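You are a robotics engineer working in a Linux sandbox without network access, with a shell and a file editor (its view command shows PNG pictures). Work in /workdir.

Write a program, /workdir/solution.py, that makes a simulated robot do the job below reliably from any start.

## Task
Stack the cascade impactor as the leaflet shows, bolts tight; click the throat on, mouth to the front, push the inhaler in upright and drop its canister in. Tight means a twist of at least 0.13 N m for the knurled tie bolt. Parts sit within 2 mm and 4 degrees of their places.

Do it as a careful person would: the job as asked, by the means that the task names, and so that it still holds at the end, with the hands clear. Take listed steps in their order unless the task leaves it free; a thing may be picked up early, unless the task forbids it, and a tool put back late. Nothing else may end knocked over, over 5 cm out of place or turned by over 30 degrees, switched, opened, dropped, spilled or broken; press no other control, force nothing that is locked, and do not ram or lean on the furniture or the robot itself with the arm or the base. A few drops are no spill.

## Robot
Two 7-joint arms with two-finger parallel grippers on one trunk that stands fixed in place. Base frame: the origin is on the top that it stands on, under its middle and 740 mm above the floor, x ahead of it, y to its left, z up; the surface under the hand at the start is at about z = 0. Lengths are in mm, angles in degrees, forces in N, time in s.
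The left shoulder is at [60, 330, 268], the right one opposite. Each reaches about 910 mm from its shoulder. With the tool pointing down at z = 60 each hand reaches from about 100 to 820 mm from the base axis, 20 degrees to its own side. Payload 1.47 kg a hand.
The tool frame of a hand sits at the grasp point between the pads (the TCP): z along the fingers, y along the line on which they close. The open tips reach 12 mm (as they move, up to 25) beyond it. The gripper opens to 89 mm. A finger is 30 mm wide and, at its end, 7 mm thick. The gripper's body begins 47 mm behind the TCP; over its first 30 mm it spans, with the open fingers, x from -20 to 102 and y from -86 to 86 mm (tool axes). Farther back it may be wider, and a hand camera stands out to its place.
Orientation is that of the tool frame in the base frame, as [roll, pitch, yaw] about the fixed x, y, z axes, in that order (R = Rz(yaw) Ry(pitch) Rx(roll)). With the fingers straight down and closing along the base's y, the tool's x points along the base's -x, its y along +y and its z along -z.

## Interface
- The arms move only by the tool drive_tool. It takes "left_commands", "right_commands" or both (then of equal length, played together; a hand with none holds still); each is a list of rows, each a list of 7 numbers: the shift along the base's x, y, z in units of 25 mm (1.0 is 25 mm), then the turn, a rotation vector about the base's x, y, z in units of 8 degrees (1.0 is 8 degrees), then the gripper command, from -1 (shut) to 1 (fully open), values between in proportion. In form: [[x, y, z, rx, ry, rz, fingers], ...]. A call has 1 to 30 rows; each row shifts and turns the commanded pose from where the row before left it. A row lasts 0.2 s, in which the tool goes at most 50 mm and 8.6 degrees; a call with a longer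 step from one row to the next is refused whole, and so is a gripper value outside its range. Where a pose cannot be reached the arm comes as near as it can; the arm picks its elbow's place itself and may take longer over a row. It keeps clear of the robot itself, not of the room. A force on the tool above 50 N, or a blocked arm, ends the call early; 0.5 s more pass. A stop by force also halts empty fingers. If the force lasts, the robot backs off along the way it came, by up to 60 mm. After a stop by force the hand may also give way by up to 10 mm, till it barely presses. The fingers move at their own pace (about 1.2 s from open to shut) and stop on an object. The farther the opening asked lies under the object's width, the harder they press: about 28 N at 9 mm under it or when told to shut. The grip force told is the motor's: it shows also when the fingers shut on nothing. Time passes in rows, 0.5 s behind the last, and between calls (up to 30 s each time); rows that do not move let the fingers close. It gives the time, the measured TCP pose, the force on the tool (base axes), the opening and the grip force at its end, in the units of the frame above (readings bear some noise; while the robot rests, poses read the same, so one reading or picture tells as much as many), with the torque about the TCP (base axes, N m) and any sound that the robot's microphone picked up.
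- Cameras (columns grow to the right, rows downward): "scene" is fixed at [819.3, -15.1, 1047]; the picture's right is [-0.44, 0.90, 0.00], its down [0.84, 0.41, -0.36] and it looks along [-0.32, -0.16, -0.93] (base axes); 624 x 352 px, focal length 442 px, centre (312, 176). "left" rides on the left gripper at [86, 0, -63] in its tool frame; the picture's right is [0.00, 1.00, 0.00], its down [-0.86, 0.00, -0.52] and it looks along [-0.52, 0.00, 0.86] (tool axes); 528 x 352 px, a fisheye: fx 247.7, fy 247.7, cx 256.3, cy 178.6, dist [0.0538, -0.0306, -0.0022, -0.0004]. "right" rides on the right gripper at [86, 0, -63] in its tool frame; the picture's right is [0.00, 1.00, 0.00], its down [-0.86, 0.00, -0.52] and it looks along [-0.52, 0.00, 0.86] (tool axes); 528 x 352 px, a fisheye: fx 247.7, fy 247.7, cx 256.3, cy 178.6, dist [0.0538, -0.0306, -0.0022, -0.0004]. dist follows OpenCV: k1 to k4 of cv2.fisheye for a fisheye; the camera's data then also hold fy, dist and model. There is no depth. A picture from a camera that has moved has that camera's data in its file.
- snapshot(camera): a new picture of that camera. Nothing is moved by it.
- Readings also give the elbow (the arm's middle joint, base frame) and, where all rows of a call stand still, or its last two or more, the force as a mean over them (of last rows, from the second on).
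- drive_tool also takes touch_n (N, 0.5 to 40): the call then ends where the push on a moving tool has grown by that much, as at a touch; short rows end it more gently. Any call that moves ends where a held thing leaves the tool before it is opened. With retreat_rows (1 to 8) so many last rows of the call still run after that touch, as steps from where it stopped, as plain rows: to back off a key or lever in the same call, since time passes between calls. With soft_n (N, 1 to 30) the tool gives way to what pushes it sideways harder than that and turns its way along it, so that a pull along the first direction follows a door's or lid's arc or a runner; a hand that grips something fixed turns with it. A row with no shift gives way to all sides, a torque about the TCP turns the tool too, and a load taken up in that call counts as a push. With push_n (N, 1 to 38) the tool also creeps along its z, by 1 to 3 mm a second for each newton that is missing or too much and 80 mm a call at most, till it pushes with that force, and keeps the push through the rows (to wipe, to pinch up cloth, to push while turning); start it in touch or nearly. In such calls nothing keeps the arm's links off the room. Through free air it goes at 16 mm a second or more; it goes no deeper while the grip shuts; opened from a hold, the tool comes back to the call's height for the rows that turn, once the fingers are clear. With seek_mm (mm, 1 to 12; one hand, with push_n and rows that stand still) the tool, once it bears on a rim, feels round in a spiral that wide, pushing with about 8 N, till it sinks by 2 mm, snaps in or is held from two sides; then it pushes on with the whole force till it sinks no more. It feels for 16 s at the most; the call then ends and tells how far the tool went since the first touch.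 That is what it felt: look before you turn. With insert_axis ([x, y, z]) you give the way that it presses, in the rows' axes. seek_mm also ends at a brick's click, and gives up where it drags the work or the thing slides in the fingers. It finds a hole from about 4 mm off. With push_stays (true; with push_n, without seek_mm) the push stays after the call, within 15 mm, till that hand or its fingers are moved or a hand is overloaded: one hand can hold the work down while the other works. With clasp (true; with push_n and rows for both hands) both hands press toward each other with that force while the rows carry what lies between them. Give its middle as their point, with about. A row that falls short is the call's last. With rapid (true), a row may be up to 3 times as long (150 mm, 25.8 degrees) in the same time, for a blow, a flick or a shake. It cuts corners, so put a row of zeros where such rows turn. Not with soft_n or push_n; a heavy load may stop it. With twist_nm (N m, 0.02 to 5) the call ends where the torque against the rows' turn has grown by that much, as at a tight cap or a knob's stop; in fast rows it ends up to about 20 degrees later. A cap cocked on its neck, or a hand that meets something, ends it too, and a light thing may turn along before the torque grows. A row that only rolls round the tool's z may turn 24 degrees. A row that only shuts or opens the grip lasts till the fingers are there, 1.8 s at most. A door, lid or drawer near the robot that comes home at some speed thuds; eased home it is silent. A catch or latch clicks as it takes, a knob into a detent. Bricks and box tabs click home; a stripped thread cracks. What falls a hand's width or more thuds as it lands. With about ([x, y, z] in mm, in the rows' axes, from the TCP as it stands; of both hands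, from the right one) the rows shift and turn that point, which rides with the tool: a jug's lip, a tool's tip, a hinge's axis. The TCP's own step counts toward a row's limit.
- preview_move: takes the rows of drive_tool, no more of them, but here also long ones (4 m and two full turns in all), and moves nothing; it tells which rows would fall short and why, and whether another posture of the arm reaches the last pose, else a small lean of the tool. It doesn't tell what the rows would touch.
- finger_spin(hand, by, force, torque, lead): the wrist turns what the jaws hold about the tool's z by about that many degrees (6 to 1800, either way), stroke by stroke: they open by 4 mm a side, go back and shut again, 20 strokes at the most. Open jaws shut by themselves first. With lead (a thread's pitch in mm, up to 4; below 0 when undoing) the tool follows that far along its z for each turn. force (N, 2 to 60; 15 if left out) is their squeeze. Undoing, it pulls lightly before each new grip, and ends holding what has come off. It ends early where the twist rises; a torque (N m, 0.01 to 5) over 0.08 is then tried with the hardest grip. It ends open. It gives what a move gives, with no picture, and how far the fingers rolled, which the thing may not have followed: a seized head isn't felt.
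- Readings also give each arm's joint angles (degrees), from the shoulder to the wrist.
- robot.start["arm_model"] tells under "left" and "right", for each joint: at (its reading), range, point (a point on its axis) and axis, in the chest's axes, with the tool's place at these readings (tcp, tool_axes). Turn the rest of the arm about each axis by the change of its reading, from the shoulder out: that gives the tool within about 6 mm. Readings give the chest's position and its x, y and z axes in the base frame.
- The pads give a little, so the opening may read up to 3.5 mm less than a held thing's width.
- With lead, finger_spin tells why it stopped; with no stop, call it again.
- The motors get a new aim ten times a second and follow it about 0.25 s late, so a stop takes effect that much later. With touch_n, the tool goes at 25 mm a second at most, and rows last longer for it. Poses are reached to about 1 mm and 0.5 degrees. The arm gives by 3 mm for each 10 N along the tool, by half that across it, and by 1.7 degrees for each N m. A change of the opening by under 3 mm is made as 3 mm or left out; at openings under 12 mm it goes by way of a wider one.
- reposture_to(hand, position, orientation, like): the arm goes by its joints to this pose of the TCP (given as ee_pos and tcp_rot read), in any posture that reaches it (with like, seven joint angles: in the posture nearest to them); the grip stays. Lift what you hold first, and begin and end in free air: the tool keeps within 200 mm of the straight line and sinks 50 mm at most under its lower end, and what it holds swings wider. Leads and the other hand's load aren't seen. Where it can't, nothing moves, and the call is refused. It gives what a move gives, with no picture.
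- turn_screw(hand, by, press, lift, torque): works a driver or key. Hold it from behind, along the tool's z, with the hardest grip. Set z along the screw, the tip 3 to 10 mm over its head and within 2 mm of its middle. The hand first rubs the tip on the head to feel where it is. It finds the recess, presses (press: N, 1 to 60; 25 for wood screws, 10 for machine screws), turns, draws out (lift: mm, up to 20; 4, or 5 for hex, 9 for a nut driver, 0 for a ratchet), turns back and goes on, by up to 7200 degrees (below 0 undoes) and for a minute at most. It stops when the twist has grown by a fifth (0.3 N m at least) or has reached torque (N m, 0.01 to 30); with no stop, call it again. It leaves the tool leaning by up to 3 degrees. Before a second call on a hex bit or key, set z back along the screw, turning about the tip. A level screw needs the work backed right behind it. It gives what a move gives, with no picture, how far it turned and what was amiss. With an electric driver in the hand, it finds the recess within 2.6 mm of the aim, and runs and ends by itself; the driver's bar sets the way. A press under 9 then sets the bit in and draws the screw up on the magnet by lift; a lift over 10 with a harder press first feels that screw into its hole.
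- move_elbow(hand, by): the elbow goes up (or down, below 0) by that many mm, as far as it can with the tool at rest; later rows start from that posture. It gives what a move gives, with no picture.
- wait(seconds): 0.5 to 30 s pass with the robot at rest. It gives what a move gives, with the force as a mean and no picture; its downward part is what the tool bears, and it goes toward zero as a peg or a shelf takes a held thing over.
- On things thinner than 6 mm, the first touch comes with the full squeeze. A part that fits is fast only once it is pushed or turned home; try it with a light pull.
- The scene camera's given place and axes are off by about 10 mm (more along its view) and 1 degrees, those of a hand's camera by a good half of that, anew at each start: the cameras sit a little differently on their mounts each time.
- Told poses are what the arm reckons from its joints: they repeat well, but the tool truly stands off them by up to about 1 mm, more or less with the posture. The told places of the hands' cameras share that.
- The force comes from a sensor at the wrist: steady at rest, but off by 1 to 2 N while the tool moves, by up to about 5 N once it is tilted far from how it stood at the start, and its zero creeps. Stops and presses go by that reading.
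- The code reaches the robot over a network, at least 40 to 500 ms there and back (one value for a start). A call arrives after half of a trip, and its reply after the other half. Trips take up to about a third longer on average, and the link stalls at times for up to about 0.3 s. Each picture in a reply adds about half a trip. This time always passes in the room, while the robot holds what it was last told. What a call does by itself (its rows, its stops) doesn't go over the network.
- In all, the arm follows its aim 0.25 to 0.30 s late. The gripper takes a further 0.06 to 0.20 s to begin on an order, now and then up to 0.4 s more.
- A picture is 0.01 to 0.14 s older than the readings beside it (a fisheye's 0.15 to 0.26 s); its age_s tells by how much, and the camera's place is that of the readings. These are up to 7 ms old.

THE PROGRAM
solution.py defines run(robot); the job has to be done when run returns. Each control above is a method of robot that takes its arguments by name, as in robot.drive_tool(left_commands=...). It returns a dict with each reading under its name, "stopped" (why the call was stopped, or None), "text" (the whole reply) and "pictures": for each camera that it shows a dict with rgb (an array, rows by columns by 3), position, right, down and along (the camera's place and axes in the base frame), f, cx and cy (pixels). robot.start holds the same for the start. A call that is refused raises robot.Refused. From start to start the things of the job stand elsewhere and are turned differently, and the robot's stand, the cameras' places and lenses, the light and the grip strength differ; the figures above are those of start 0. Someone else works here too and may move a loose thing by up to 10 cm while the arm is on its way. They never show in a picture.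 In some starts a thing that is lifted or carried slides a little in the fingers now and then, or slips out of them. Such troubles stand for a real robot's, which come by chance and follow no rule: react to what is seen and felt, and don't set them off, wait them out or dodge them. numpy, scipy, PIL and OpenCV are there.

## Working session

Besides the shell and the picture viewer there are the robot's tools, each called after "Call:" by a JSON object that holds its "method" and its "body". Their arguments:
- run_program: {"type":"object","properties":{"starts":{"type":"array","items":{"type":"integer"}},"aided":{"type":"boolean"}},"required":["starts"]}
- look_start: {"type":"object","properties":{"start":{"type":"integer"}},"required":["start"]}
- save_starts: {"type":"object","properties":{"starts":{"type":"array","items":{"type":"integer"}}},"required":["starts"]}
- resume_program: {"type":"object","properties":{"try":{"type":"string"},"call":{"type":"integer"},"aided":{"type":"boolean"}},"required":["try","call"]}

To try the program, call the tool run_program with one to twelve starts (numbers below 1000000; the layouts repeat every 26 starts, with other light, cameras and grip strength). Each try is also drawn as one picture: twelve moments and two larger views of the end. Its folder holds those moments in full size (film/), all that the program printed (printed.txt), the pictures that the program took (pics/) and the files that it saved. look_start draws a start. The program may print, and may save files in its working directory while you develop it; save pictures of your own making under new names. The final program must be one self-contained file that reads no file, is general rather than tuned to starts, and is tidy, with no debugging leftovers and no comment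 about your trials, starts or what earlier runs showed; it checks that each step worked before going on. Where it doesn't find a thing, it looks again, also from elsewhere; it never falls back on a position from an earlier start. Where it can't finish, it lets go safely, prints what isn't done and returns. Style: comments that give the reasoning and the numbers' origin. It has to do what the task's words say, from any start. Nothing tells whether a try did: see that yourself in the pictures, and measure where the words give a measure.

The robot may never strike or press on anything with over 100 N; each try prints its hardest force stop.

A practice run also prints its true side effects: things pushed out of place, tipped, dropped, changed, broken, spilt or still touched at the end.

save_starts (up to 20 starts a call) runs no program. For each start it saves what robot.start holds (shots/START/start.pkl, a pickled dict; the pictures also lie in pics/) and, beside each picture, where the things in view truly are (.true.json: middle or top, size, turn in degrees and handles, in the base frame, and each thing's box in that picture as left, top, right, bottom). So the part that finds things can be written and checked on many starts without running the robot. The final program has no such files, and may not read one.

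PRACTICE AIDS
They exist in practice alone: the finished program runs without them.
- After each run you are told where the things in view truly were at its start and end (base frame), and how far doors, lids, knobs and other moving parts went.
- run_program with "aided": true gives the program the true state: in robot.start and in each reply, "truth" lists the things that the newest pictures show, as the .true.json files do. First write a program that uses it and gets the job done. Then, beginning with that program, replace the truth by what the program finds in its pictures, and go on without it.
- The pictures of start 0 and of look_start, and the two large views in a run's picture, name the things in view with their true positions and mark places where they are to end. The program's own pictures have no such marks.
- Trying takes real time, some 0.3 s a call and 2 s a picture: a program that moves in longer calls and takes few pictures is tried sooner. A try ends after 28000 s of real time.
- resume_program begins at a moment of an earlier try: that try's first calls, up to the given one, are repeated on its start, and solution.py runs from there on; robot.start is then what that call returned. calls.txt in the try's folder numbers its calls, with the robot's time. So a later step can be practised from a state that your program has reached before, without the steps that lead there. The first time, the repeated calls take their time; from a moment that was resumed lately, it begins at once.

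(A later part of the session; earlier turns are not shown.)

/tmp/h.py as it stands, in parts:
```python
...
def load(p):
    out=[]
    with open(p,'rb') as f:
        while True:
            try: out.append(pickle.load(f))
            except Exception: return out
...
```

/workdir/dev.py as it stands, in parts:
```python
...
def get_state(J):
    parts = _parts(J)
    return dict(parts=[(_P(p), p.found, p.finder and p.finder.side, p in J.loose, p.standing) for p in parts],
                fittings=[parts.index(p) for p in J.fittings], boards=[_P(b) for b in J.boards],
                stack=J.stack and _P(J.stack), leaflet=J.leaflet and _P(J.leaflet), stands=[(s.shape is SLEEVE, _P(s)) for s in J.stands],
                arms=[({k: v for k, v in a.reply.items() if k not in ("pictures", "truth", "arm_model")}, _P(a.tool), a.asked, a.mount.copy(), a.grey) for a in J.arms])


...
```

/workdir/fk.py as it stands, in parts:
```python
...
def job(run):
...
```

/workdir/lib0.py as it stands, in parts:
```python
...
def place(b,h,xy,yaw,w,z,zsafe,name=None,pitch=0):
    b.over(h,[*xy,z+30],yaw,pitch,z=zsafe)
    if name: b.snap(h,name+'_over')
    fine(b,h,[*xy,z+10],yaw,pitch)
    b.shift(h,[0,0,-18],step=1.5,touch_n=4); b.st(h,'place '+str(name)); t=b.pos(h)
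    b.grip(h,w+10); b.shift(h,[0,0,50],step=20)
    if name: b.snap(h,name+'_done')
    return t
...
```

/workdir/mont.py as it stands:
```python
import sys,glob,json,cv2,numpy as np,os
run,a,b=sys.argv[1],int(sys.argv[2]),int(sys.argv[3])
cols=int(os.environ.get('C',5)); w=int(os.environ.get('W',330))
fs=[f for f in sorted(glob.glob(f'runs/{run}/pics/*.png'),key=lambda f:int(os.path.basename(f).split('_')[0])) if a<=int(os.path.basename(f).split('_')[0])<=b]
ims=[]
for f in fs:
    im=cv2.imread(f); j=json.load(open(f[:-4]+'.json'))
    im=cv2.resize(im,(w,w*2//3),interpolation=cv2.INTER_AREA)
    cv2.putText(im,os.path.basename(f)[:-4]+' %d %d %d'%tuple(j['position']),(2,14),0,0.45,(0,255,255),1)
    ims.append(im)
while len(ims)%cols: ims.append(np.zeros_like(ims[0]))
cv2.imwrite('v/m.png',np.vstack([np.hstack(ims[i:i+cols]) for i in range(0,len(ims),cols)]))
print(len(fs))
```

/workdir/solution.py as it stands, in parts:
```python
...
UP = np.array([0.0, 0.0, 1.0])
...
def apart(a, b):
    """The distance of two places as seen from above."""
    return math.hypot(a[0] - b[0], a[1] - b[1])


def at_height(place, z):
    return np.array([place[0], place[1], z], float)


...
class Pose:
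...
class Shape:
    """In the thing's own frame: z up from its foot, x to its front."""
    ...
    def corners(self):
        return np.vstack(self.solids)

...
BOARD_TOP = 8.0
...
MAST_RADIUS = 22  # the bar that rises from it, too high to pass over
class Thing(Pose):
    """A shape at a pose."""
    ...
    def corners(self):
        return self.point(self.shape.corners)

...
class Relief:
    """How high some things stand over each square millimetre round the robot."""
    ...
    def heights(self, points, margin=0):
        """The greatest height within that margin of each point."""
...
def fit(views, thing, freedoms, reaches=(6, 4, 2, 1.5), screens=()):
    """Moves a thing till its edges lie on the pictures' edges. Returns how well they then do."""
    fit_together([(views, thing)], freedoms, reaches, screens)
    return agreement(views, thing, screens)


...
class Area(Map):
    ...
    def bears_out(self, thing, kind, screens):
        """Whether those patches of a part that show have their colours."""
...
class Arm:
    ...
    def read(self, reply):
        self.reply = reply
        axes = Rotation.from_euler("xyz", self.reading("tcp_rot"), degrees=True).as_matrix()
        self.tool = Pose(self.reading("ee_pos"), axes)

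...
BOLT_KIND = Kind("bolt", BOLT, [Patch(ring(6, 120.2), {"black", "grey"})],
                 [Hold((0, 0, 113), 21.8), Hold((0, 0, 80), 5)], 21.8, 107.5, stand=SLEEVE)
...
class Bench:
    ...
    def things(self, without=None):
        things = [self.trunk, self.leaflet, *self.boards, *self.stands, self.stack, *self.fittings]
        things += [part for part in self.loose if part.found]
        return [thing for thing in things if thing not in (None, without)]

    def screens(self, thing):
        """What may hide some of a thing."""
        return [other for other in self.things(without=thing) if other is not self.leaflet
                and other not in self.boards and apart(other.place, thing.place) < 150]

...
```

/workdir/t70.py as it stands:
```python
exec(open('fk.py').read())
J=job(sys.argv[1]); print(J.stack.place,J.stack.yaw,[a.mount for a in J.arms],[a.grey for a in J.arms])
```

```bash
cd /workdir && C=6 W=300 python3 mont.py 061_start1077 1 200; (V=1 timeout 200 python3 t70.py 061_start1077 2>&1 | grep -v "   candidate" | cut -c1-170 | tail -n 45)
```

```text
20
large [0.62 0.62 0.75 1.18] [228.  46.  45.] [ 552. -314.   48.] [ 396. -102.   60.] [ 428. -438.   36.]
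  look [5, 9, 13] left [228.  46.   0.] 265 was left [229.  45. 265.]
  look [17, 20] left [ 396. -102.    0.] 180 was left [ 395. -102.  180.]
  look [23, 26] left [ 396. -102.    0.] 95 was left [ 396. -101.   95.]
calibrated left [-2.14  0.8  -6.41 -0.2   0.47  0.46] [0.81 0.81 0.81 0.81 0.81 0.81 0.81] [386.6  -96.46   0.  ] 58.98
   then [-2.02  0.49 -7.25 -0.29  0.44  0.4 ] [386.68 -96.29   0.  ] [386.6  -96.28   0.  ]
leaflet [ 428. -438.    0.] 36.00 [ 412. -438.    0.] 36.00 0.89
  look [31, 34, 36] right [ 552. -314.    0.] 265 was right [ 555. -314.  265.]
  look [40, 43] right [387. -96.   0.] 180 was right [386. -96. 180.]
  look [45, 48] right [387. -96.   0.] 95 was right [386. -97.  95.]
calibrated right [ 1.06 -4.62  2.86  0.39  0.22 -0.19] [0.86 0.86 0.86 0.86 0.86 0.86 0.86] [385.35 -95.36   0.  ] 59.36
   then [ 0.92 -5.62  2.53  0.13  0.26 -0.17] [385.14 -95.4    0.  ] [385.64 -95.42   0.  ]
leaflet [ 412. -438.    0.] 36.00 [ 412. -434.    0.] 36.00 1.04
located purple stage [ 551.45 -424.63    8.  ] 0.00 0.81 0.91
located blue stage [ 608.84 -358.76    8.  ] 0.00 0.80 0.93
located green stage [ 486.44 -368.09    8.  ] 0.00 0.81 0.87
located yellow stage [ 478.71 -245.37    8.  ] 0.00 0.80 0.89
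located orange stage [ 421.3  -311.53    8.  ] 0.00 0.81 0.86
located red stage [ 543.72 -302.25    8.  ] 0.00 0.85 0.94
located cone [190.42 -37.11   8.  ] 43.75 0.75 0.75
located throat [111.07  21.22   8.  ] 43.53 0.75 0.91
located inhaler [281.54  18.45   8.  ] 44.36 0.68 0.87
located bolt [110.66 107.95   8.  ] 0.00 0.72 0.89
search bolt [0. 0. 0.]
  look [53, 56, 58] left [0. 0. 0.] 265 was left [191.  -2. 265.]
   board [-0.99 -0.    0.  ] 0.02 0.77 0.74
  look [62, 64, 68] left [60. 74. 68.] 219.45 was left [120. 146. 220.]
Traceback (most recent call last):
  File "/workdir/t70.py", line 2, in <module>
    J=job(sys.argv[1]); print(J.stack.place,J.stack.yaw,[a.mount for a in J.arms],[a.grey for a in J.arms])
  File "<string>", line 27, in job
  File "<string>", line 1330, in survey
  File "<string>", line 1468, in search
  File "<string>", line 1437, in scan
  File "<string>", line 20, in look_around
IndexError: pop from empty list
```

View /workdir/v/m.png

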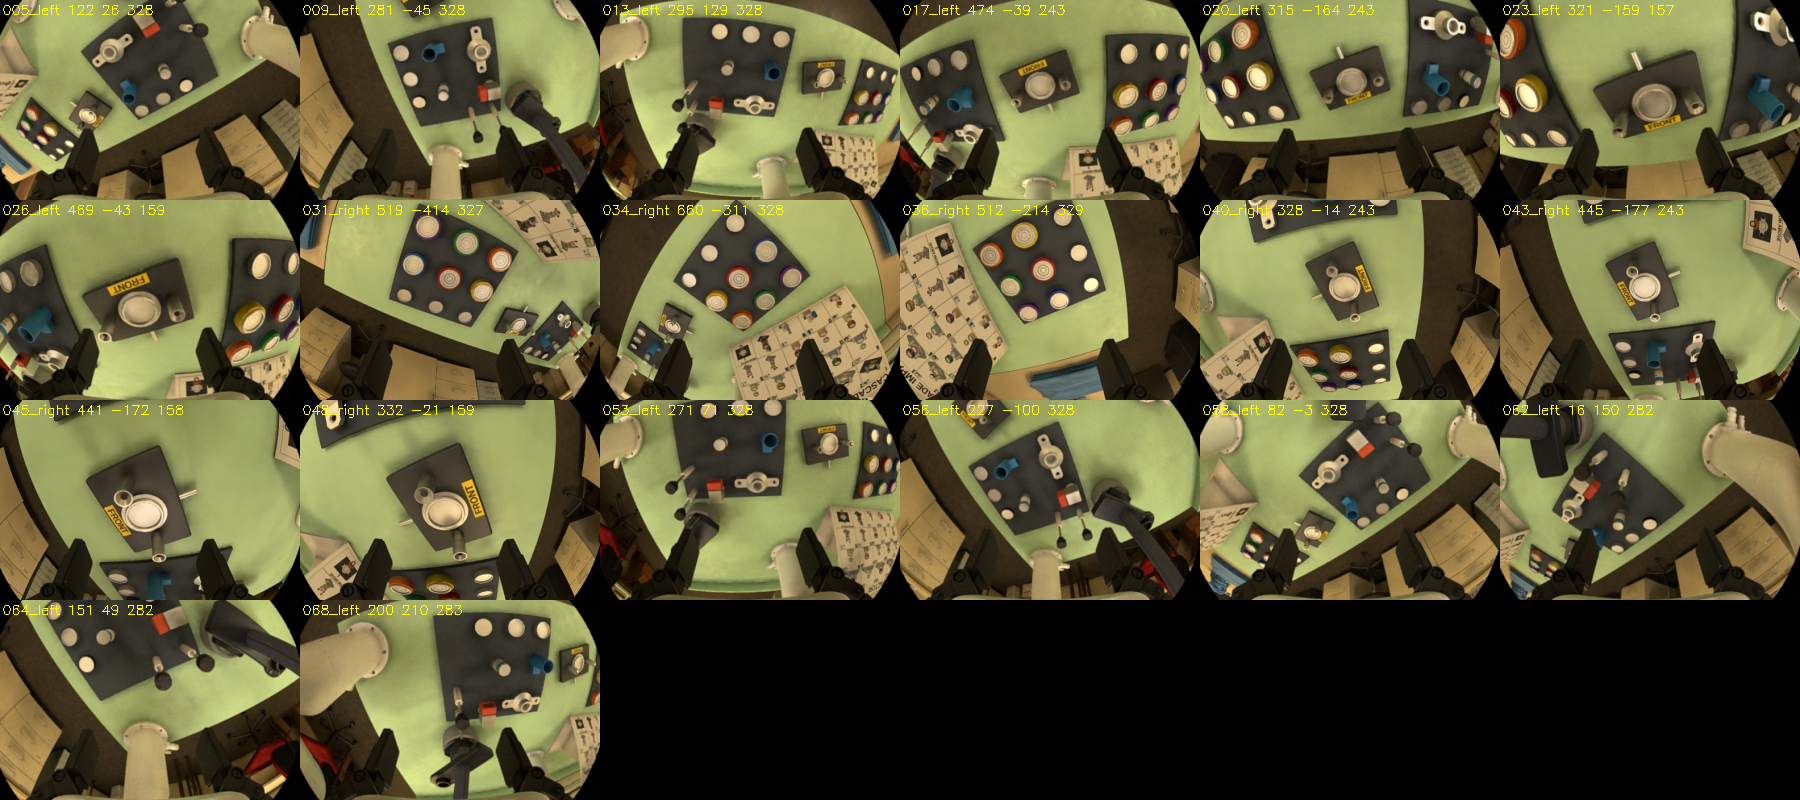

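```bash
cd /workdir; cmp solution.py /tmp/final_c.py && echo same; wc -l solution.py; grep -n "def search" -A75 solution.py; grep -n "def locate" -A70 solution.py
```

```text
same
2143 solution.py
1438:    def search(self, part, seat=None):
1439-        """Looks for a part that is not where it was: round there first, then all over the table,
1440-        and at last from other sides, with less demand. What may be the part gets a close look."""
1441-        part.found, last = False, at_height(part.place, 0)
1442-        spots = lattice(((300, 540), (-420, 420), (0, 0)), 280)
1443-        spots = sorted(spots, key=lambda spot: apart(spot, last))
1444-        rounds = (0.62, (-110, 0, 110)), (0.5, (-140, -50, 50, 140))
1445-        for (least, rolls), spot in itertools.product(rounds, [last, *spots]):
1446-            wide, tried = self.scan(spot, 265, rolls, 200, 2), []
1447-            for board in self.boards:
1448-                if apart(board.place, spot) < 220:
1449-                    self.see_board(board, wide.views)
1450-            for rough in self.candidates(part, wide, seat, min(least, 0.55), part):
1451-                if all(apart(rough.middle, place) > 20 for place in tried):
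1452-                    tried.append(rough.middle)
1453-                    area = self.scan(rough.middle, rough.top + 90, rolls, 20, 1)
1454-                    for thing in self.candidates(part, area, seat, least, rough):
1455-                        if area.bears_out(thing, part.kind, self.screens(thing)):
1456-                            self.adopt(part, thing, area)
1457-                            return
1458-        raise Trouble(f"the {part.kind.name} was not found")
1459-
1460-    def adopt(self, part, thing, area):
1461-        """A part that lies nearly on the table or a board lies just on it."""
1462-        floor = float(Relief(self.boards).heights(thing.middle))
1463-        level = abs(wrap(thing.tilt, 180)) < 6
1464-        if abs(thing.corners[:, 2].min() - floor) < 4:
1465-            middle = thing.middle
1466-            if level:
1467-                thing.axes = tipping(thing.axes[:, 2], UP if thing.tilt < 90 else -UP) @ thing.axes
1468-            thing.place += at_height(middle - thing.middle, floor - thing.corners[:, 2].min())
1469-            fit(area.views, thing, SLIDE_AND_TURN, (2, 1.5), self.screens(thing))
1470-        part.put(thing)
1471-        part.found, part.finder, part.standing = True, area.arm, thing.tilt < 0.1
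1472-
1473-
1474-# ---------------------------------------------------------------------------
1475-# Taking a part and bringing it to its seat
1476-# ---------------------------------------------------------------------------
1477-
1478-class Handling(Bench):
1479-    def awkwardness(self, arm, tool, width, relief):
1480-        """What it costs to have the tool there and on its way there: crowding by other things, an
1481-        arm that is nearly straight, folded, at the mast or low over the leaflet, and a wrist that
1482-        is nearly straight or at the end of its roll (175 degrees)."""
1483-        lean = lean_of(tool.axes)
1484-        righted = Pose(tool.place + 70 * UP, attitude(tool.yaw, np.clip(lean, -25, 25)))
1485-        spans, bends, rolls, elbows = zip(arm.posture(tool), arm.posture(righted))
1486-        spare, span, bend, roll = REACH - max(spans), min(spans), min(bends), max(map(abs, rolls))
1487-        hull = tool.point(hand_hull(width + 12))
1488-        links = np.linspace(arm.shoulder, tool.point(WRIST), 20)  # they are 110 mm thick
1489-        room = min(np.hypot(*hull.T[:2]).min(), np.hypot(*links.T[:2]).min() - 55) - MAST_RADIUS
1490-        if spare < 14 or span < 190 or room < 0 or bend < 15 or roll > 164:
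1491-            return math.inf
1492-        upper_arm = np.linspace(arm.shoulder, elbows[0], 20)  # it is 100 mm thick
1493-        over = cdist(upper_arm, self.leaflet.point(LEAFLET_RIDGE)).min() - 50
1494-        wants = np.clip([(35 - spare) / 10, (280 - span) / 20, (25 - room) / 5, (22 - over) / 2.5,
1495-                         (35 - bend) / 5, (roll / 110) ** 2], 0, None)
1496-        return relief.crowding(hull) + wants @ wants
1497-
1498-    def plan(self, part, seat):
1499-        """Chooses an arm and a grasp, and where the part goes: to its seat (None) or, if it has
1500-        fallen, to a free place first. There it stands up, or is a quarter turn nearer to it."""
1501-        def to_seat(arm, grasp):
1502-            if LEAST_LEAN <= wrap(grasp.slant) <= MOST_LEAN and abs(grasp.axes[2, 1]) < 0.01:
1503-                yield (wrap(grasp.slant) / 12) ** 2, seat.poses_for(part, grasp), True
1504-
1505-        def aside(arm, grasp):
1506-            if part.kind.stand:  # it cannot stand by itself
1507-                yield from to_seat(arm, grasp)
1508-            for lean in wrap(grasp.slant + np.arange(0, 360, 90)):
1509-                if LEAST_LEAN <= lean <= MOST_LEAN:
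1510-                    rest = Thing(part.shape, Pose(np.zeros(3), attitude(0, lean) @ grasp.axes.T))
1511-                    rest.place = -at_height(rest.middle, rest.corners[:, 2].min())
1512-                    turns = round(rest.tilt / 90)
1513-                    toll = 60 * turns + 90 * (turns >= round(part.tilt / 90))
1375:    def locate(self, part, areas):
1376-        """Finds a part that stands on a board, clear of the things that are known."""
1377-        relief, seen = Relief(self.things(without=part)), []
1378-        for area in areas:
1379-            allowed = np.zeros(area.edges.shape, bool)
1380-            level = np.abs(area.levels - BOARD_TOP - part.shape.corners[:, 2].min()).argmin()
1381-            allowed[level] = relief.heights(area.xy, 10) == BOARD_TOP
1382-            sightings = itertools.islice(area.sightings(part.kind, [UP], allowed), 8)
1383-            seen += [(score, thing, area) for thing, score in sightings]
1384-        for score, thing, area in sorted(seen, key=lambda sighting: -sighting[0]):
1385-            thing = Thing(part.shape + (part.kind.stand or Shape()),
1386-                          Pose(at_height(thing.place, BOARD_TOP), thing.axes))
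1387-            if (fit(area.views, thing, part.freedoms, (3, 2, 1.5)) > 0.5
1388-                    and area.bears_out(thing, part.kind, self.screens(thing))):
1389-                part.put(thing)
1390-                part.found, part.finder = True, area.arm
1391-                return True
1392-        return False
1393-
1394-    def candidates(self, part, area, seat, least, guess):
1395-        """The poses in which an area's pictures show at least that share of a part's edges, the
1396-        best first. It lies on the table or on something, and in nothing but its seat."""
1397-        others = self.things(without=part)
1398-        relief, bearers = Relief(others), Relief(set(others) - {self.trunk, self.leaflet})
1399-        area.discount(relief)
1400-        levels, under = area.levels[:, None, None], bearers.heights(area.xy, 15)
1401-        allowed = (levels > -5) & (levels < under + 5) & ((levels < 14) | (levels > under - 14))
1402-        sightings = itertools.islice(area.sightings(part.kind, part.ups, allowed), 60)
1403-        things = []
1404-        for pose in [guess, *(thing for thing, _ in sightings)]:
1405-            thing = Thing(part.shape, pose)
1406-            fit(area.views, thing, FREE, (5, 4, 3, 2, 1.5, 1.5), self.screens(thing))
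1407-            if (relief.headroom(thing.middle[None]) > -3 and thing.corners[:, 2].min() > -7
1408-                    and bearers.headroom(thing.corners, 8) < 8):
1409-                things.append(thing)
1410-        if seat:
1411-            things.append(Thing(part.shape, seat.rest()))
1412-            fit(area.views, things[-1], SLIDE, (3, 2, 1.5), self.screens(things[-1]))
1413-        leads = {}  # by how many points the edges that show outnumber those that don't
1414-        for thing in things:
1415-            borne = borne_out(area.views, thing, self.screens(thing))
1416-            # Much of a cup's outline also fits the pale middle of a stage.
1417-            doubtful = part.kind is CUP_KIND and bearers.heights(thing.middle) > FIRST_LEVEL
1418-            if borne.sum() > max((0.75 if doubtful else least) * len(borne), 50):
1419-                leads[thing] = not doubtful, 2 * borne.sum() - len(borne)
1420-        return sorted(leads, key=leads.get, reverse=True)
1421-
1422-    def scan(self, place, z, rolls, radius, cell):
1423-        arm = self.nearest_arm(place)
1424-        return Area(arm, self.look_around(arm, place, z, rolls), place, radius, cell)
1425-
1426-    def see_board(self, board, views):
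1427-        """A board lies loose too. If it has been moved, what stood on it has gone along."""
1428-        seen = Ground(views, board.place, 130).find(BOARD)[0]
1429-        seen.axes = turn(wrap(seen.yaw - board.yaw, 90) * UP) @ board.axes
1430-        score = fit(views, seen, SLIDE_AND_TURN, (13, 9, 6, 4, 2, 1.5))
1431-        # A board is up to 5 mm off its shape's width, so a smaller shift tells nothing.
1432-        if score > 0.45 and np.abs(seen.corners - board.corners).max() > 8:
1433-            for thing in self.stands + self.loose:
1434-                if Relief([board]).heights(thing.middle):
1435-                    thing.put(seen @ board.inverse @ thing)
1436-            board.put(seen)
1437-
1438-    def search(self, part, seat=None):
1439-        """Looks for a part that is not where it was: round there first, then all over the table,
1440-        and at last from other sides, with less demand. What may be the part gets a close look."""
1441-        part.found, last = False, at_height(part.place, 0)
1442-        spots = lattice(((300, 540), (-420, 420), (0, 0)), 280)
1443-        spots = sorted(spots, key=lambda spot: apart(spot, last))
1444-        rounds = (0.62, (-110, 0, 110)), (0.5, (-140, -50, 50, 140))
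1445-        for (least, rolls), spot in itertools.product(rounds, [last, *spots]):
```

```bash
cd /workdir; cat t70.py; grep -n "def survey" -A75 solution.py | head -130; grep -n "def bears_out" -A25 solution.py; grep -n "def look_around" -A40 solution.py; ls runs 2>/dev/null | tail -3; nproc
```

```text
exec(open('fk.py').read())
J=job(sys.argv[1]); print(J.stack.place,J.stack.yaw,[a.mount for a in J.arms],[a.grey for a in J.arms])
1307:    def survey(self):
1308-        """Finds the large things from afar; then each hand looks over one board and the base,
1309-        which also tells how its camera truly sits; then the parts are found."""
1310-        self.find_large_things()
1311-        areas = []
1312-        for arm, board in zip(self.arms, self.boards):
1313-            views = self.look_around(arm, board.place, 265, (-110, 0, 110))
1314-            pairs = [self.look_around(arm, self.stack.place, z, (-90, 90)) for z in (180, 95)]
1315-            self.calibrate(arm, board, views, pairs)
1316-            areas.append(Area(arm, views, board.place, 170, 1))
1317-            leaflet, score = Ground(views, self.leaflet.place, 120).find(LEAFLET)
1318-            if score > 0.65:
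1319-                self.leaflet = leaflet
1320-        for part in self.loose:
1321-            if not self.locate(part, areas):
1322-                self.search(part)
1323-            if part.kind.stand and part.standing:
1324-                self.stands.append(Thing(part.kind.stand, part))
1325-
1326-    def overviews(self):
1327-        """Pictures of the whole table: the fixed camera's, then its next with the arms out of the
1328-        way, and at last the hands' own from above the leaflet's height."""
1329-        yield [View(self.robot.start["pictures"]["scene"])]
1330-        for arm in self.arms:
1331-            self.park(arm)
1332-        yield [View(self.robot.snapshot(camera="scene")["pictures"]["scene"])]
1333-        yield [view for arm in self.arms
1334-               for view in self.look_around(arm, (480, 200 * arm.sign), 330, (-110, 0, 110))]
1335-
1336-    def find_large_things(self):
1337-        # The hands' pictures overlap poorly while their cameras' mounts are not yet corrected.
1338-        for views, least in zip(self.overviews(), (0.42, 0.42, 0.25)):
1339-            ground, things, scores = Ground(views, np.array([400, -50, 0]), 500), [], []
1340-            for shape in (BOARD, BOARD, BASE, LEAFLET):
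1341-                thing, score = ground.find(shape, things)
1342-                things, scores = things + [thing], scores + [score]
1343-            if min(scores) > least:
1344-                *boards, self.stack, self.leaflet = things
1345-                self.boards = sorted(boards, key=lambda board: -board.place[1])
1346-                return
1347-        raise Trouble("the boards, the base and the leaflet were not all found")
1348-
1349-    def calibrate(self, arm, board, far, pairs):
1350-        """Corrects the camera's mount till the board and the base stand at one place each in all
1351-        the views. Edges can be mistaken at first, so the best of several beginnings is kept."""
1352-        views = far + sum(pairs, [])
1353-        rough = [Ground(views, board.place, 60).find(BOARD)[0],
1354-                 Ground(views, self.stack.place, 130).find(BASE)[0]]
1355-        results = []
1356-        for offset in np.vstack([np.zeros(3), 6 * np.eye(3), -6 * np.eye(3)]):
1357-            arm.mount[:] = [*offset, 0, 0, 0]
1358-            plates = [Thing(plate.shape, plate) for plate in rough]
1359-            fit_together([(views, plate) for plate in plates], SLIDE_AND_TURN,
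1360-                         (24, 18, 13, 9, 6, 4, 2, 1.5), mount=arm.mount)
1361-            score = np.mean([agreement(views, plate) for plate in plates])
1362-            results.append((score, arm.mount.copy(), plates))
1363-        score, arm.mount[:], plates = max(results, key=lambda result: result[0])
1364-        if score < 0.5:
1365-            raise Trouble(f"the {arm.side} camera's pictures do not fit the board and the base")
1366-        board.put(plates[0])
1367-        self.stack.put(plates[1])
1368-        # The arm's own error changes with its posture, but not as the wrist rolls. So the base
1369-        # may stand a little differently for each pair of views from opposite sides.
1370-        scenes = [(far, board)] + [(pair, Thing(BASE, self.stack)) for pair in pairs]
1371-        fit_together(scenes, SLIDE, (3, 2, 1.5, 1.5), mount=arm.mount)
1372-        surface = board.point(lattice(((-115, 115), (-115, 115), (BOARD_TOP, BOARD_TOP)), 20))
1373-        arm.grey = np.median(np.vstack([view.colours(surface) for view in far]), axis=0)
1374-
1375-    def locate(self, part, areas):
1376-        """Finds a part that stands on a board, clear of the things that are known."""
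1377-        relief, seen = Relief(self.things(without=part)), []
1378-        for area in areas:
1379-            allowed = np.zeros(area.edges.shape, bool)
1380-            level = np.abs(area.levels - BOARD_TOP - part.shape.corners[:, 2].min()).argmin()
1381-            allowed[level] = relief.heights(area.xy, 10) == BOARD_TOP
1382-            sightings = itertools.islice(area.sightings(part.kind, [UP], allowed), 8)
797:    def bears_out(self, thing, kind, screens):
798-        """Whether those patches of a part that show have their colours."""
799-        for patch in kind.patches:
800-            seen = np.vstack([self.colours(v, thing, patch.points, screens) for v in self.views])
801-            if (len(seen) > 4 and patch.tilts[0] <= thing.tilt <= patch.tilts[1]
802-                    and colour_name(np.percentile(seen, 20, axis=0)) not in patch.colours):
803-                return False
804-        # The filter's edges are the same either way up; but only its underside is black.
805-        return kind is not FILTER_KIND or (self.brightness(thing, FILTER.top, screens)
806-                                           > self.brightness(thing, 0, screens))
807-
808-
809-# Hue, saturation and brightness as multiples of the boards' grey, which takes the light out of
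810-# them; measured on the parts, in the darkest fifth of a patch.
811-COLOURS = {"black": (35, 0.25, 0.42), "grey": (30, 0.2, 1.0), "pale": (30, 0.17, 3.0),
812-           "table": (77, 0.28, 2.9), "red": (5, 0.78, 1.6), "orange": (20, 0.8, 1.9),
813-           "yellow": (45, 0.77, 2.0), "green": (126, 0.55, 1.1), "teal": (201, 0.62, 1.4),
814-           "blue": (225, 0.58, 1.3), "purple": (282, 0.49, 1.1)}
815-
816-
817-def colour_name(rgb):
818-    def spot(hue, saturation, value):
819-        return saturation * heading(hue) + 0.25 * math.log(value + 0.01) * UP
820-
821-    hue, saturation, value = colorsys.rgb_to_hsv(*rgb)
822-    seen = spot(360 * hue, saturation, value)
1289:    def look_around(self, arm, middle, z, rolls):
1290-        """Pictures of a place from several sides, from as near over it as the hand can get."""
1291-        self.use(arm)
1292-        if not arm.held:
1293-            arm.asked = FULL_OPENING
1294-        relief, views = Relief(self.things(without=arm.held)), []
1295-        middle = max(apart(middle, (0, 0)), 190) * heading(bearing(middle))  # off the mast
1296-        for roll in sorted(rolls, reverse=bool(arm.roll_now() > 0)):
1297-            yaw = arm.outward_yaw(middle) + roll
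1298-            pose = Pose(at_height(middle - 0.08 * z * heading(yaw), z), attitude(yaw))
1299-            for _ in range(4):
1300-                lack = 22 - relief.headroom(pose.point(hand_hull(FULL_OPENING)), 14)
1301-                pose = arm.within_reach(pose.shifted(max(lack, 0) * UP), 40)
1302-            # Things that have not been found yet are passed well above.
1303-            self.travel(arm, pose, 240 if apart(pose.place, arm.tool.place) > 80 else z)
1304-            views.append(arm.look())
1305-        return views
1306-
1307-    def survey(self):
1308-        """Finds the large things from afar; then each hand looks over one board and the base,
1309-        which also tells how its camera truly sits; then the parts are found."""
1310-        self.find_large_things()
1311-        areas = []
1312-        for arm, board in zip(self.arms, self.boards):
1313-            views = self.look_around(arm, board.place, 265, (-110, 0, 110))
1314-            pairs = [self.look_around(arm, self.stack.place, z, (-90, 90)) for z in (180, 95)]
1315-            self.calibrate(arm, board, views, pairs)
1316-            areas.append(Area(arm, views, board.place, 170, 1))
1317-            leaflet, score = Ground(views, self.leaflet.place, 120).find(LEAFLET)
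1318-            if score > 0.65:
1319-                self.leaflet = leaflet
1320-        for part in self.loose:
1321-            if not self.locate(part, areas):
1322-                self.search(part)
1323-            if part.kind.stand and part.standing:
1324-                self.stands.append(Thing(part.kind.stand, part))
1325-
1326-    def overviews(self):
1327-        """Pictures of the whole table: the fixed camera's, then its next with the arms out of the
1328-        way, and at last the hands' own from above the leaflet's height."""
1329-        yield [View(self.robot.start["pictures"]["scene"])]
061_start1077
061_start1078
061_start1080
2
```

```bash
cd /workdir; cat fk.py; ls runs/061_start1077/pics | head -40 | tr '\n' ' '; grep -n "^BOLT_KIND" -A8 solution.py; grep -n "    def colours" -A18 solution.py; grep -n "def screens" -A10 solution.py; grep -n "def sightings" -A40 solution.py
```

```text
# offline replay of surveys and searches from the pictures of a final run
exec(open('/workdir/dv.py').read())
import os,glob,pickle,copy
class FR:
    Refused=ValueError
def trace(*a):
    if os.environ.get('V'): print(*[("%.2f"%x if isinstance(x,float) else x) for x in a])
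def pic(run,n):
    f=[f for f in glob.glob(f'/workdir/runs/{run}/pics/{n:03d}_*.png')][0]
    j=json.load(open(f[:-4]+'.json')); j['rgb']=cv2.imread(f)[:,:,::-1].copy(); j['side']=f[:-4].split('_')[-1]; return j
def numbers(run): return sorted({int(os.path.basename(f).split('_')[0]) for f in glob.glob(f'/workdir/runs/{run}/pics/*.png')}-{0})
def view_of(J,run,n,opening=FULL_OPENING):
    p=pic(run,n); arm=J.arms[p['side']=='right']
    v=View(p,arm.mount); v.tool=camera_pose(p)@arm.camera.inverse; v.mask_gripper(v.tool,opening); v.n=n; v.side=p['side']; v.arm=arm
    return v
def job(run):
    r=FR(); r.start=pickle.load(open(f'/workdir/shots/{run.split("start")[1]}/start.pkl','rb'))
    J=Job(r); J.queue=numbers(run)
    def look_around(arm,middle,z,rolls):
        vs=[view_of(J,run,J.queue.pop(0)) for _ in rolls]
        trace('  look',[v.n for v in vs],arm.side,np.round(middle),z,'was',vs[0].side,np.mean([v.tool.place for v in vs],0).round())
        return vs
    J.look_around=look_around; J.park=lambda arm:None
    f=f'/tmp/surv_{run}.pkl'
    if os.path.exists(f): set_state(J,pickle.load(open(f,'rb')))
    else:
        J.survey(); pickle.dump(get_state(J),open(f,'wb'))
    return J
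def report(J,part,area,C,k=5):
    for c in C[:k]:
        b=borne_out(area.views,c,J.screens(c)); cols=[]
        for patch in part.kind.patches:
            points,seen=patch.points.edges[:,:3],[]
            for view in area.views:
                seen.extend(area.colours(view,c,patch.points,J.screens(c)))
            if len(seen)>4:
                q=np.percentile(seen,20,axis=0); h=colorsys.rgb_to_hsv(*q); cols.append('%s(%d %.2f %.2f)'%(colour_name(q),h[0]*360,h[1],h[2]))
            else: cols.append('-')
        if part.kind is FILTER_KIND: cols.append('top %.2f under %.2f'%(area.brightness(c,FILTER.top,J.screens(c)),area.brightness(c,0,J.screens(c))))
        print('    ',c.middle.round(1),'tilt',round(c.tilt),'dir',round(bearing(c.axes[:,2])),b.sum(),len(b),area.bears_out(c,part.kind,J.screens(c)),*cols)
000_left.json 000_left.png 000_right.json 000_right.png 000_scene.json 000_scene.png 005_left.json 005_left.png 009_left.json 009_left.png 013_left.json 013_left.png 017_left.json 017_left.png 020_left.json 020_left.png 023_left.json 023_left.png 026_left.json 026_left.png 031_right.json 031_right.png 034_right.json 034_right.png 036_right.json 036_right.png 040_right.json 040_right.png 043_right.json 043_right.png 045_right.json 045_right.png 048_right.json 048_right.png 053_left.json 053_left.png 056_left.json 056_left.png 058_left.json 058_left.png 1075:BOLT_KIND = Kind("bolt", BOLT, [Patch(ring(6, 120.2), {"black", "grey"})],
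1076-                 [Hold((0, 0, 113), 21.8), Hold((0, 0, 80), 5)], 21.8, 107.5, stand=SLEEVE)
1077-ROUND_MOUTH = (rectangle(22, 31, 10, 49.8) + rectangle(22, 31, 10, 21.9)
1078-               + line((26, 0, 26), (26, 0, 46), 1).on_both_sides(16.2))
1079-# Held a little back, so that the pads lie flat on its body and stay off the wider mouth.
1080-THROAT_KIND = Kind("throat", THROAT, [Patch(ROUND_MOUTH, {"red", "orange"})],
1081-                   [Hold((1, 0, 38), 30, (0, 180)), Hold((10.6, 0, 38), 51, (90, 270))],
1082-                   30, 25, 360, (0, 180), -0.5, SOCKET)
1083-# Held with the camera over its mouthpiece, and a little forward so that the fingers stay off
506:    def colours(self, points):
507-        """The colours at those of the points that are in the picture."""
508-        return self.sample(self.rgb, self.pixels(points[self.shows(points)]))
509-
510-    def edge_offsets(self, pixels, normals, reach):
511-        """How far along each normal the likeliest edge lies, in pixels; NaN where none does."""
512-        steps = np.arange(-reach - 1.5, reach + 1.6, 0.25)
513-        across = pixels[:, None] + normals[:, None] * steps[:, None]
514-        along = (normals[:, ::-1] * [-1, 1])[:, None]
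515-        profile = sum(self.sample(self.tone, across + k * along, cv2.INTER_CUBIC)
516-                      for k in (-1, 0, 1)) / 3
517-        slope = np.linalg.norm(profile[:, 4:] - profile[:, :-4], axis=2)
518-        before, here, after, steps = slope[:, :-2], slope[:, 1:-1], slope[:, 2:], steps[3:-3]
519-        peak = (here >= before) & (here > after) & (here > 0.1 + 2.5 * self.grain)
520-        merit = peak * np.sqrt(here) * np.exp(-(steps / reach) ** 2)
521-        best = np.arange(len(pixels)), merit.argmax(axis=1)
522-        bend = np.minimum(before[best] - 2 * here[best] + after[best], -1e-6)
523-        offsets = steps[best[1]] + 0.125 * (before[best] - after[best]) / bend
524-        return np.where(merit[best] > 0, offsets, np.nan)
--
780:    def colours(self, view, thing, patch, screens):
781-        """The colours of those points of a patch that show, as multiples of the boards' grey."""
782-        points = thing.point(patch.edges[:, :3])
783-        return view.colours(points[in_sight(points, view, [thing, *screens])]) / self.arm.grey
784-
785-    def brightness(self, thing, z, screens):
786-        """How bright a disc's top is, or at z 0 its underside, in the view that faces it best.
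787-        If none does: halfway between black plastic and paper, as they look at that tilt."""
788-        def facing(view):
789-            return thing.own(view.eye)[2] / length(view.eye - thing.place) * (1 if z else -1)
790-
791-        for view in sorted(self.views, key=facing, reverse=True):
792-            colours = self.colours(view, thing, ring(8, z), screens)
793-            if facing(view) > 0.2 and len(colours) > 4:
794-                return np.median(colours)
795-        return 1 + 0.8 * abs(thing.axes[2, 2])
796-
797-    def bears_out(self, thing, kind, screens):
798-        """Whether those patches of a part that show have their colours."""
1220:    def screens(self, thing):
1221-        """What may hide some of a thing."""
1222-        return [other for other in self.things(without=thing) if other is not self.leaflet
1223-                and other not in self.boards and apart(other.place, thing.place) < 150]
1224-
1225-    def nearest_arm(self, place):
1226-        return min(self.arms, key=lambda arm: apart(arm.shoulder, place))
1227-
1228-    def use(self, arm):
1229-        for other in self.arms:
1230-            if other is not arm:
751:    def sightings(self, kind, ups, allowed):
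752-        """Poses of a part by its edges, the likeliest first. `ups` are the directions of its frame
753-        that may point up. `allowed` tells for each height and place whether it may have its foot
754-        there: the point under its middle, level with its lowest."""
755-        shape, cells, found = kind.shape, np.flatnonzero(allowed & self.inside), []
756-        for up in ups:
757-            foot = shape.middle + up * np.min((shape.corners - shape.middle) @ up)
758-            points, directions = level_edges(shape, up)
759-            sparse = slice(None, None, 1 + len(points) // (120 // self.cell))
760-            points, directions = points[sparse] - foot, directions[sparse]
761-            tipped = tipping(up, UP)
762-            period = kind.period if abs(up[2]) > 0.999 else 360
763-            # From one yaw to the next, its far ends move by three cells.
764-            step = math.degrees(3 * self.cell / np.hypot(*(points @ tipped.T).T[:2]).max())
765-            for yaw in np.arange(0, period or 1, step):
766-                axes = turn(yaw * UP) @ tipped
767-                best, scores = self.match(points @ axes.T, directions @ axes.T, cells)
768-                found += [(score, cell, axes, foot) for score, cell in zip(scores, best)
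769-                          if score > 0.25]
770-        marks, taken = 30 * np.eye(3)[[0, 2] if kind.period else [2]], []
771-        for score, cell, axes, foot in sorted(found, key=lambda sighting: -sighting[0]):
772-            level, row, column = np.unravel_index(cell, self.edges.shape)
773-            place = at_height(self.xy[row, column], self.levels[level]) - axes @ foot
774-            thing = Thing(shape, Pose(place, axes))
775-            ends = thing.middle + np.vstack([marks, -marks]) @ axes.T
776-            if all(np.abs(ends - other).max() > 12 for other in taken):  # not the same again
777-                taken.append(ends)
778-                yield thing, score
779-
780-    def colours(self, view, thing, patch, screens):
781-        """The colours of those points of a patch that show, as multiples of the boards' grey."""
782-        points = thing.point(patch.edges[:, :3])
783-        return view.colours(points[in_sight(points, view, [thing, *screens])]) / self.arm.grey
784-
785-    def brightness(self, thing, z, screens):
786-        """How bright a disc's top is, or at z 0 its underside, in the view that faces it best.
787-        If none does: halfway between black plastic and paper, as they look at that tilt."""
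788-        def facing(view):
789-            return thing.own(view.eye)[2] / length(view.eye - thing.place) * (1 if z else -1)
790-
791-        for view in sorted(self.views, key=facing, reverse=True):
```

```bash
cd /workdir; ls shots/1077/pics 2>/dev/null; cat > t90.py <<'E'
exec(open('fk.py').read())
import time
t0=time.time()
class Stop(Exception): pass
def locate(self, part, areas):
    if part.kind is not BOLT_KIND:
        return old(self,part,areas)
    pickle.dump((get_state(self)),open('/tmp/st90.pkl','wb'))
    relief, seen = Relief(self.things(without=part)), []
    for area in areas:
        allowed = np.zeros(area.edges.shape, bool)
        level = np.abs(area.levels - BOARD_TOP - part.shape.corners[:, 2].min()).argmin()
        allowed[level] = relief.heights(area.xy, 10) == BOARD_TOP
        for p in ((60,74),(110.7,108)):
            print('rel',p,relief.heights(np.array([p[0],p[1],0.]),10),relief.heights(np.array([p[0],p[1],0.])),apart(area.xy.reshape(-1,2).mean(0),p))
        sightings = itertools.islice(area.sightings(part.kind, [UP], allowed), 8)
        seen += [(score, thing, area) for thing, score in sightings]
    for score, thing, area in sorted(seen, key=lambda sighting: -sighting[0])[:8]:
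        p0=thing.place.round()
        thing = Thing(part.shape + (part.kind.stand or Shape()), Pose(at_height(thing.place, BOARD_TOP), thing.axes))
        s=fit(area.views, thing, part.freedoms, (3, 2, 1.5))
        print(round(score,2),p0,thing.place.round(1),round(s,2),area.bears_out(thing, part.kind, self.screens(thing)))
    r=old(self,part,areas); print('located',r,part.place, time.time()-t0,flush=True)
    if not r:
        print('trunk',self.trunk.corners.min(0),self.trunk.corners.max(0),MAST_RADIUS, [ (b.place,b.yaw) for b in self.boards])
        raise Stop
    return r
old=Bench.locate; Bench.locate=locate
try: job(sys.argv[1])
except Stop: pass
E
timeout 150 python3 t90.py 061_start1077; grep -n "TRUNK\|MAST_RADIUS\|self.trunk" solution.py; python3 - <<'E'
import json,glob
for f in glob.glob('/workdir/shots/1077/pics/*scene*.true.json'):
    d=json.load(open(f))
    for t in (d if isinstance(d,list) else d.get('things',d)):
        if 'bolt' in str(t).lower() or 'board' in str(t).lower(): print(str(t)[:300])
E
```

```text
000_left.json
000_left.png
000_left.true.json
000_right.json
000_right.png
000_right.true.json
000_scene.json
000_scene.png
000_scene.true.json
rel (60, 74) 8.0 8.0 146.0708358685818
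rel (110.7, 108) 8.0 8.0 106.4538814451014
rel (60, 74) 8.0 8.0 612.4512267228397
rel (110.7, 108) 8.0 8.0 596.6540473065838
0.72 [110. 109.   8.] [110.7 107.9   8. ] 0.89 True
0.42 [ 531. -266.    8.] [ 529.9 -266.2    8. ] 0.32 False
0.38 [ 624. -263.    8.] [ 623.8 -262.3    8. ] 0.21 True
0.36 [ 540. -349.    8.] [ 539.7 -348.     8. ] 0.28 False
0.36 [260.  86.   8.] [259.9  86.1   8. ] 0.1 True
0.34 [ 497. -311.    8.] [ 496.8 -310.4    8. ] 0.27 False
0.33 [ 665. -300.    8.] [ 664.6 -301.     8. ] 0.31 True
0.31 [234.  78.   8.] [232.2  78.3   8. ] 0.17 True
located True [110.66 107.95   8.  ] 20.345906734466553
rel (60, 74) 8.0 8.0 146.0708358685818
rel (110.7, 108) 128.2 128.2 106.4538814451014
rel (60, 74) 8.0 8.0 612.4512267228397
rel (110.7, 108) 128.2 128.2 596.6540473065838
0.42 [ 531. -266.    8.] [ 529.9 -266.2    8. ] 0.32 False
0.38 [ 624. -263.    8.] [ 623.8 -262.3    8. ] 0.21 True
0.36 [ 540. -349.    8.] [ 539.7 -348.     8. ] 0.28 False
0.36 [260.  86.   8.] [259.9  86.1   8. ] 0.1 True
0.34 [ 497. -311.    8.] [ 496.8 -310.4    8. ] 0.27 False
0.33 [ 665. -300.    8.] [ 664.6 -301.     8. ] 0.31 True
0.31 [234.  78.   8.] [232.2  78.3   8. ] 0.17 True
0.3 [290.  53.   8.] [288.7  52.6   8. ] 0.13 False
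located False [0. 0. 0.] 21.199740886688232
trunk [-56. -56.   0.] [ 56.  56. 130.] 22 [(array([205.82,  59.72,   0.  ]), 43.861405612597), (array([ 540.61, -305.75,    0.  ]), -41.043047961517615)]
367:TRUNK = rod(56, 0, 40) + rod(45, 0, 130)  # the robot's own
368:MAST_RADIUS = 22  # the bar that rises from it, too high to pass over
1207:        self.trunk = Thing(TRUNK, upright(np.zeros(3)))
1216:        things = [self.trunk, self.leaflet, *self.boards, *self.stands, self.stack, *self.fittings]
1398:        relief, bearers = Relief(others), Relief(set(others) - {self.trunk, self.leaflet})
1489:        room = min(np.hypot(*hull.T[:2]).min(), np.hypot(*links.T[:2]).min() - 55) - MAST_RADIUS
1549:        corners = np.vstack([board.corners for board in self.boards] + [self.trunk.place])
```

```bash
cd /workdir; grep -i "bolt\|board" runs/061_start1077/*.txt | cut -c1-400 | head; python3 - <<'E'
import json,glob,cv2,numpy as np
for f in glob.glob('/workdir/shots/1077/pics/*.true.json'):
    s=open(f).read()
    d=json.loads(s)
    print(f,type(d), s[:200])
    L=d if isinstance(d,list) else [v for v in d.values()]
    for t in L:
        if 'bolt' in json.dumps(t).lower() or 'tray' in json.dumps(t).lower(): print('   ',json.dumps(t)[:260])
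ims=[cv2.imread(f'/workdir/runs/061_start1077/pics/{n:03d}_left.png') for n in (5,9,13,62,64,68)]
cv2.imwrite('/tmp/m1077.png',np.vstack([np.hstack(ims[:3]),np.hstack(ims[3:])]))
E
```

```text
runs/061_start1077/printed.txt:Not done: find the parts; put the filter on the base; stack the purple stage; put a cup under the blue stage; stack the blue stage; put a cup under the green stage; stack the green stage; put a cup under the yellow stage; stack the yellow stage; put a cup under the orange stage; stack the orange stage; put a cup under the red stage; stack the red stage; put the cone 
/workdir/shots/1077/pics/000_scene.true.json <class 'dict'> {"time_s": 0.0, "things": [{"name": "impactor base", "centre": [380.0, -105.0, 26.0], "size": [130.0, 112.0, 52.0], "yaw": 149.0, "tilt": 0, "foot_top_z": [0.0, 52.0], "box": [317, 166, 369, 215]}, {"
/workdir/shots/1077/pics/000_right.true.json <class 'dict'> {"time_s": 0.0, "things": [{"name": "impactor base", "centre": [380.0, -105.0, 26.0], "size": [130.0, 112.0, 52.0], "yaw": 149.0, "tilt": 0, "foot_top_z": [0.0, 52.0], "box": [365, 63, 446, 156]}, {"n
/workdir/shots/1077/pics/000_left.true.json <class 'dict'> {"time_s": 0.0, "things": [{"name": "impactor base", "centre": [380.0, -105.0, 26.0], "size": [130.0, 112.0, 52.0], "yaw": 149.0, "tilt": 0, "foot_top_z": [0.0, 52.0], "box": [144, -12, 264, 121]}, {"
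```

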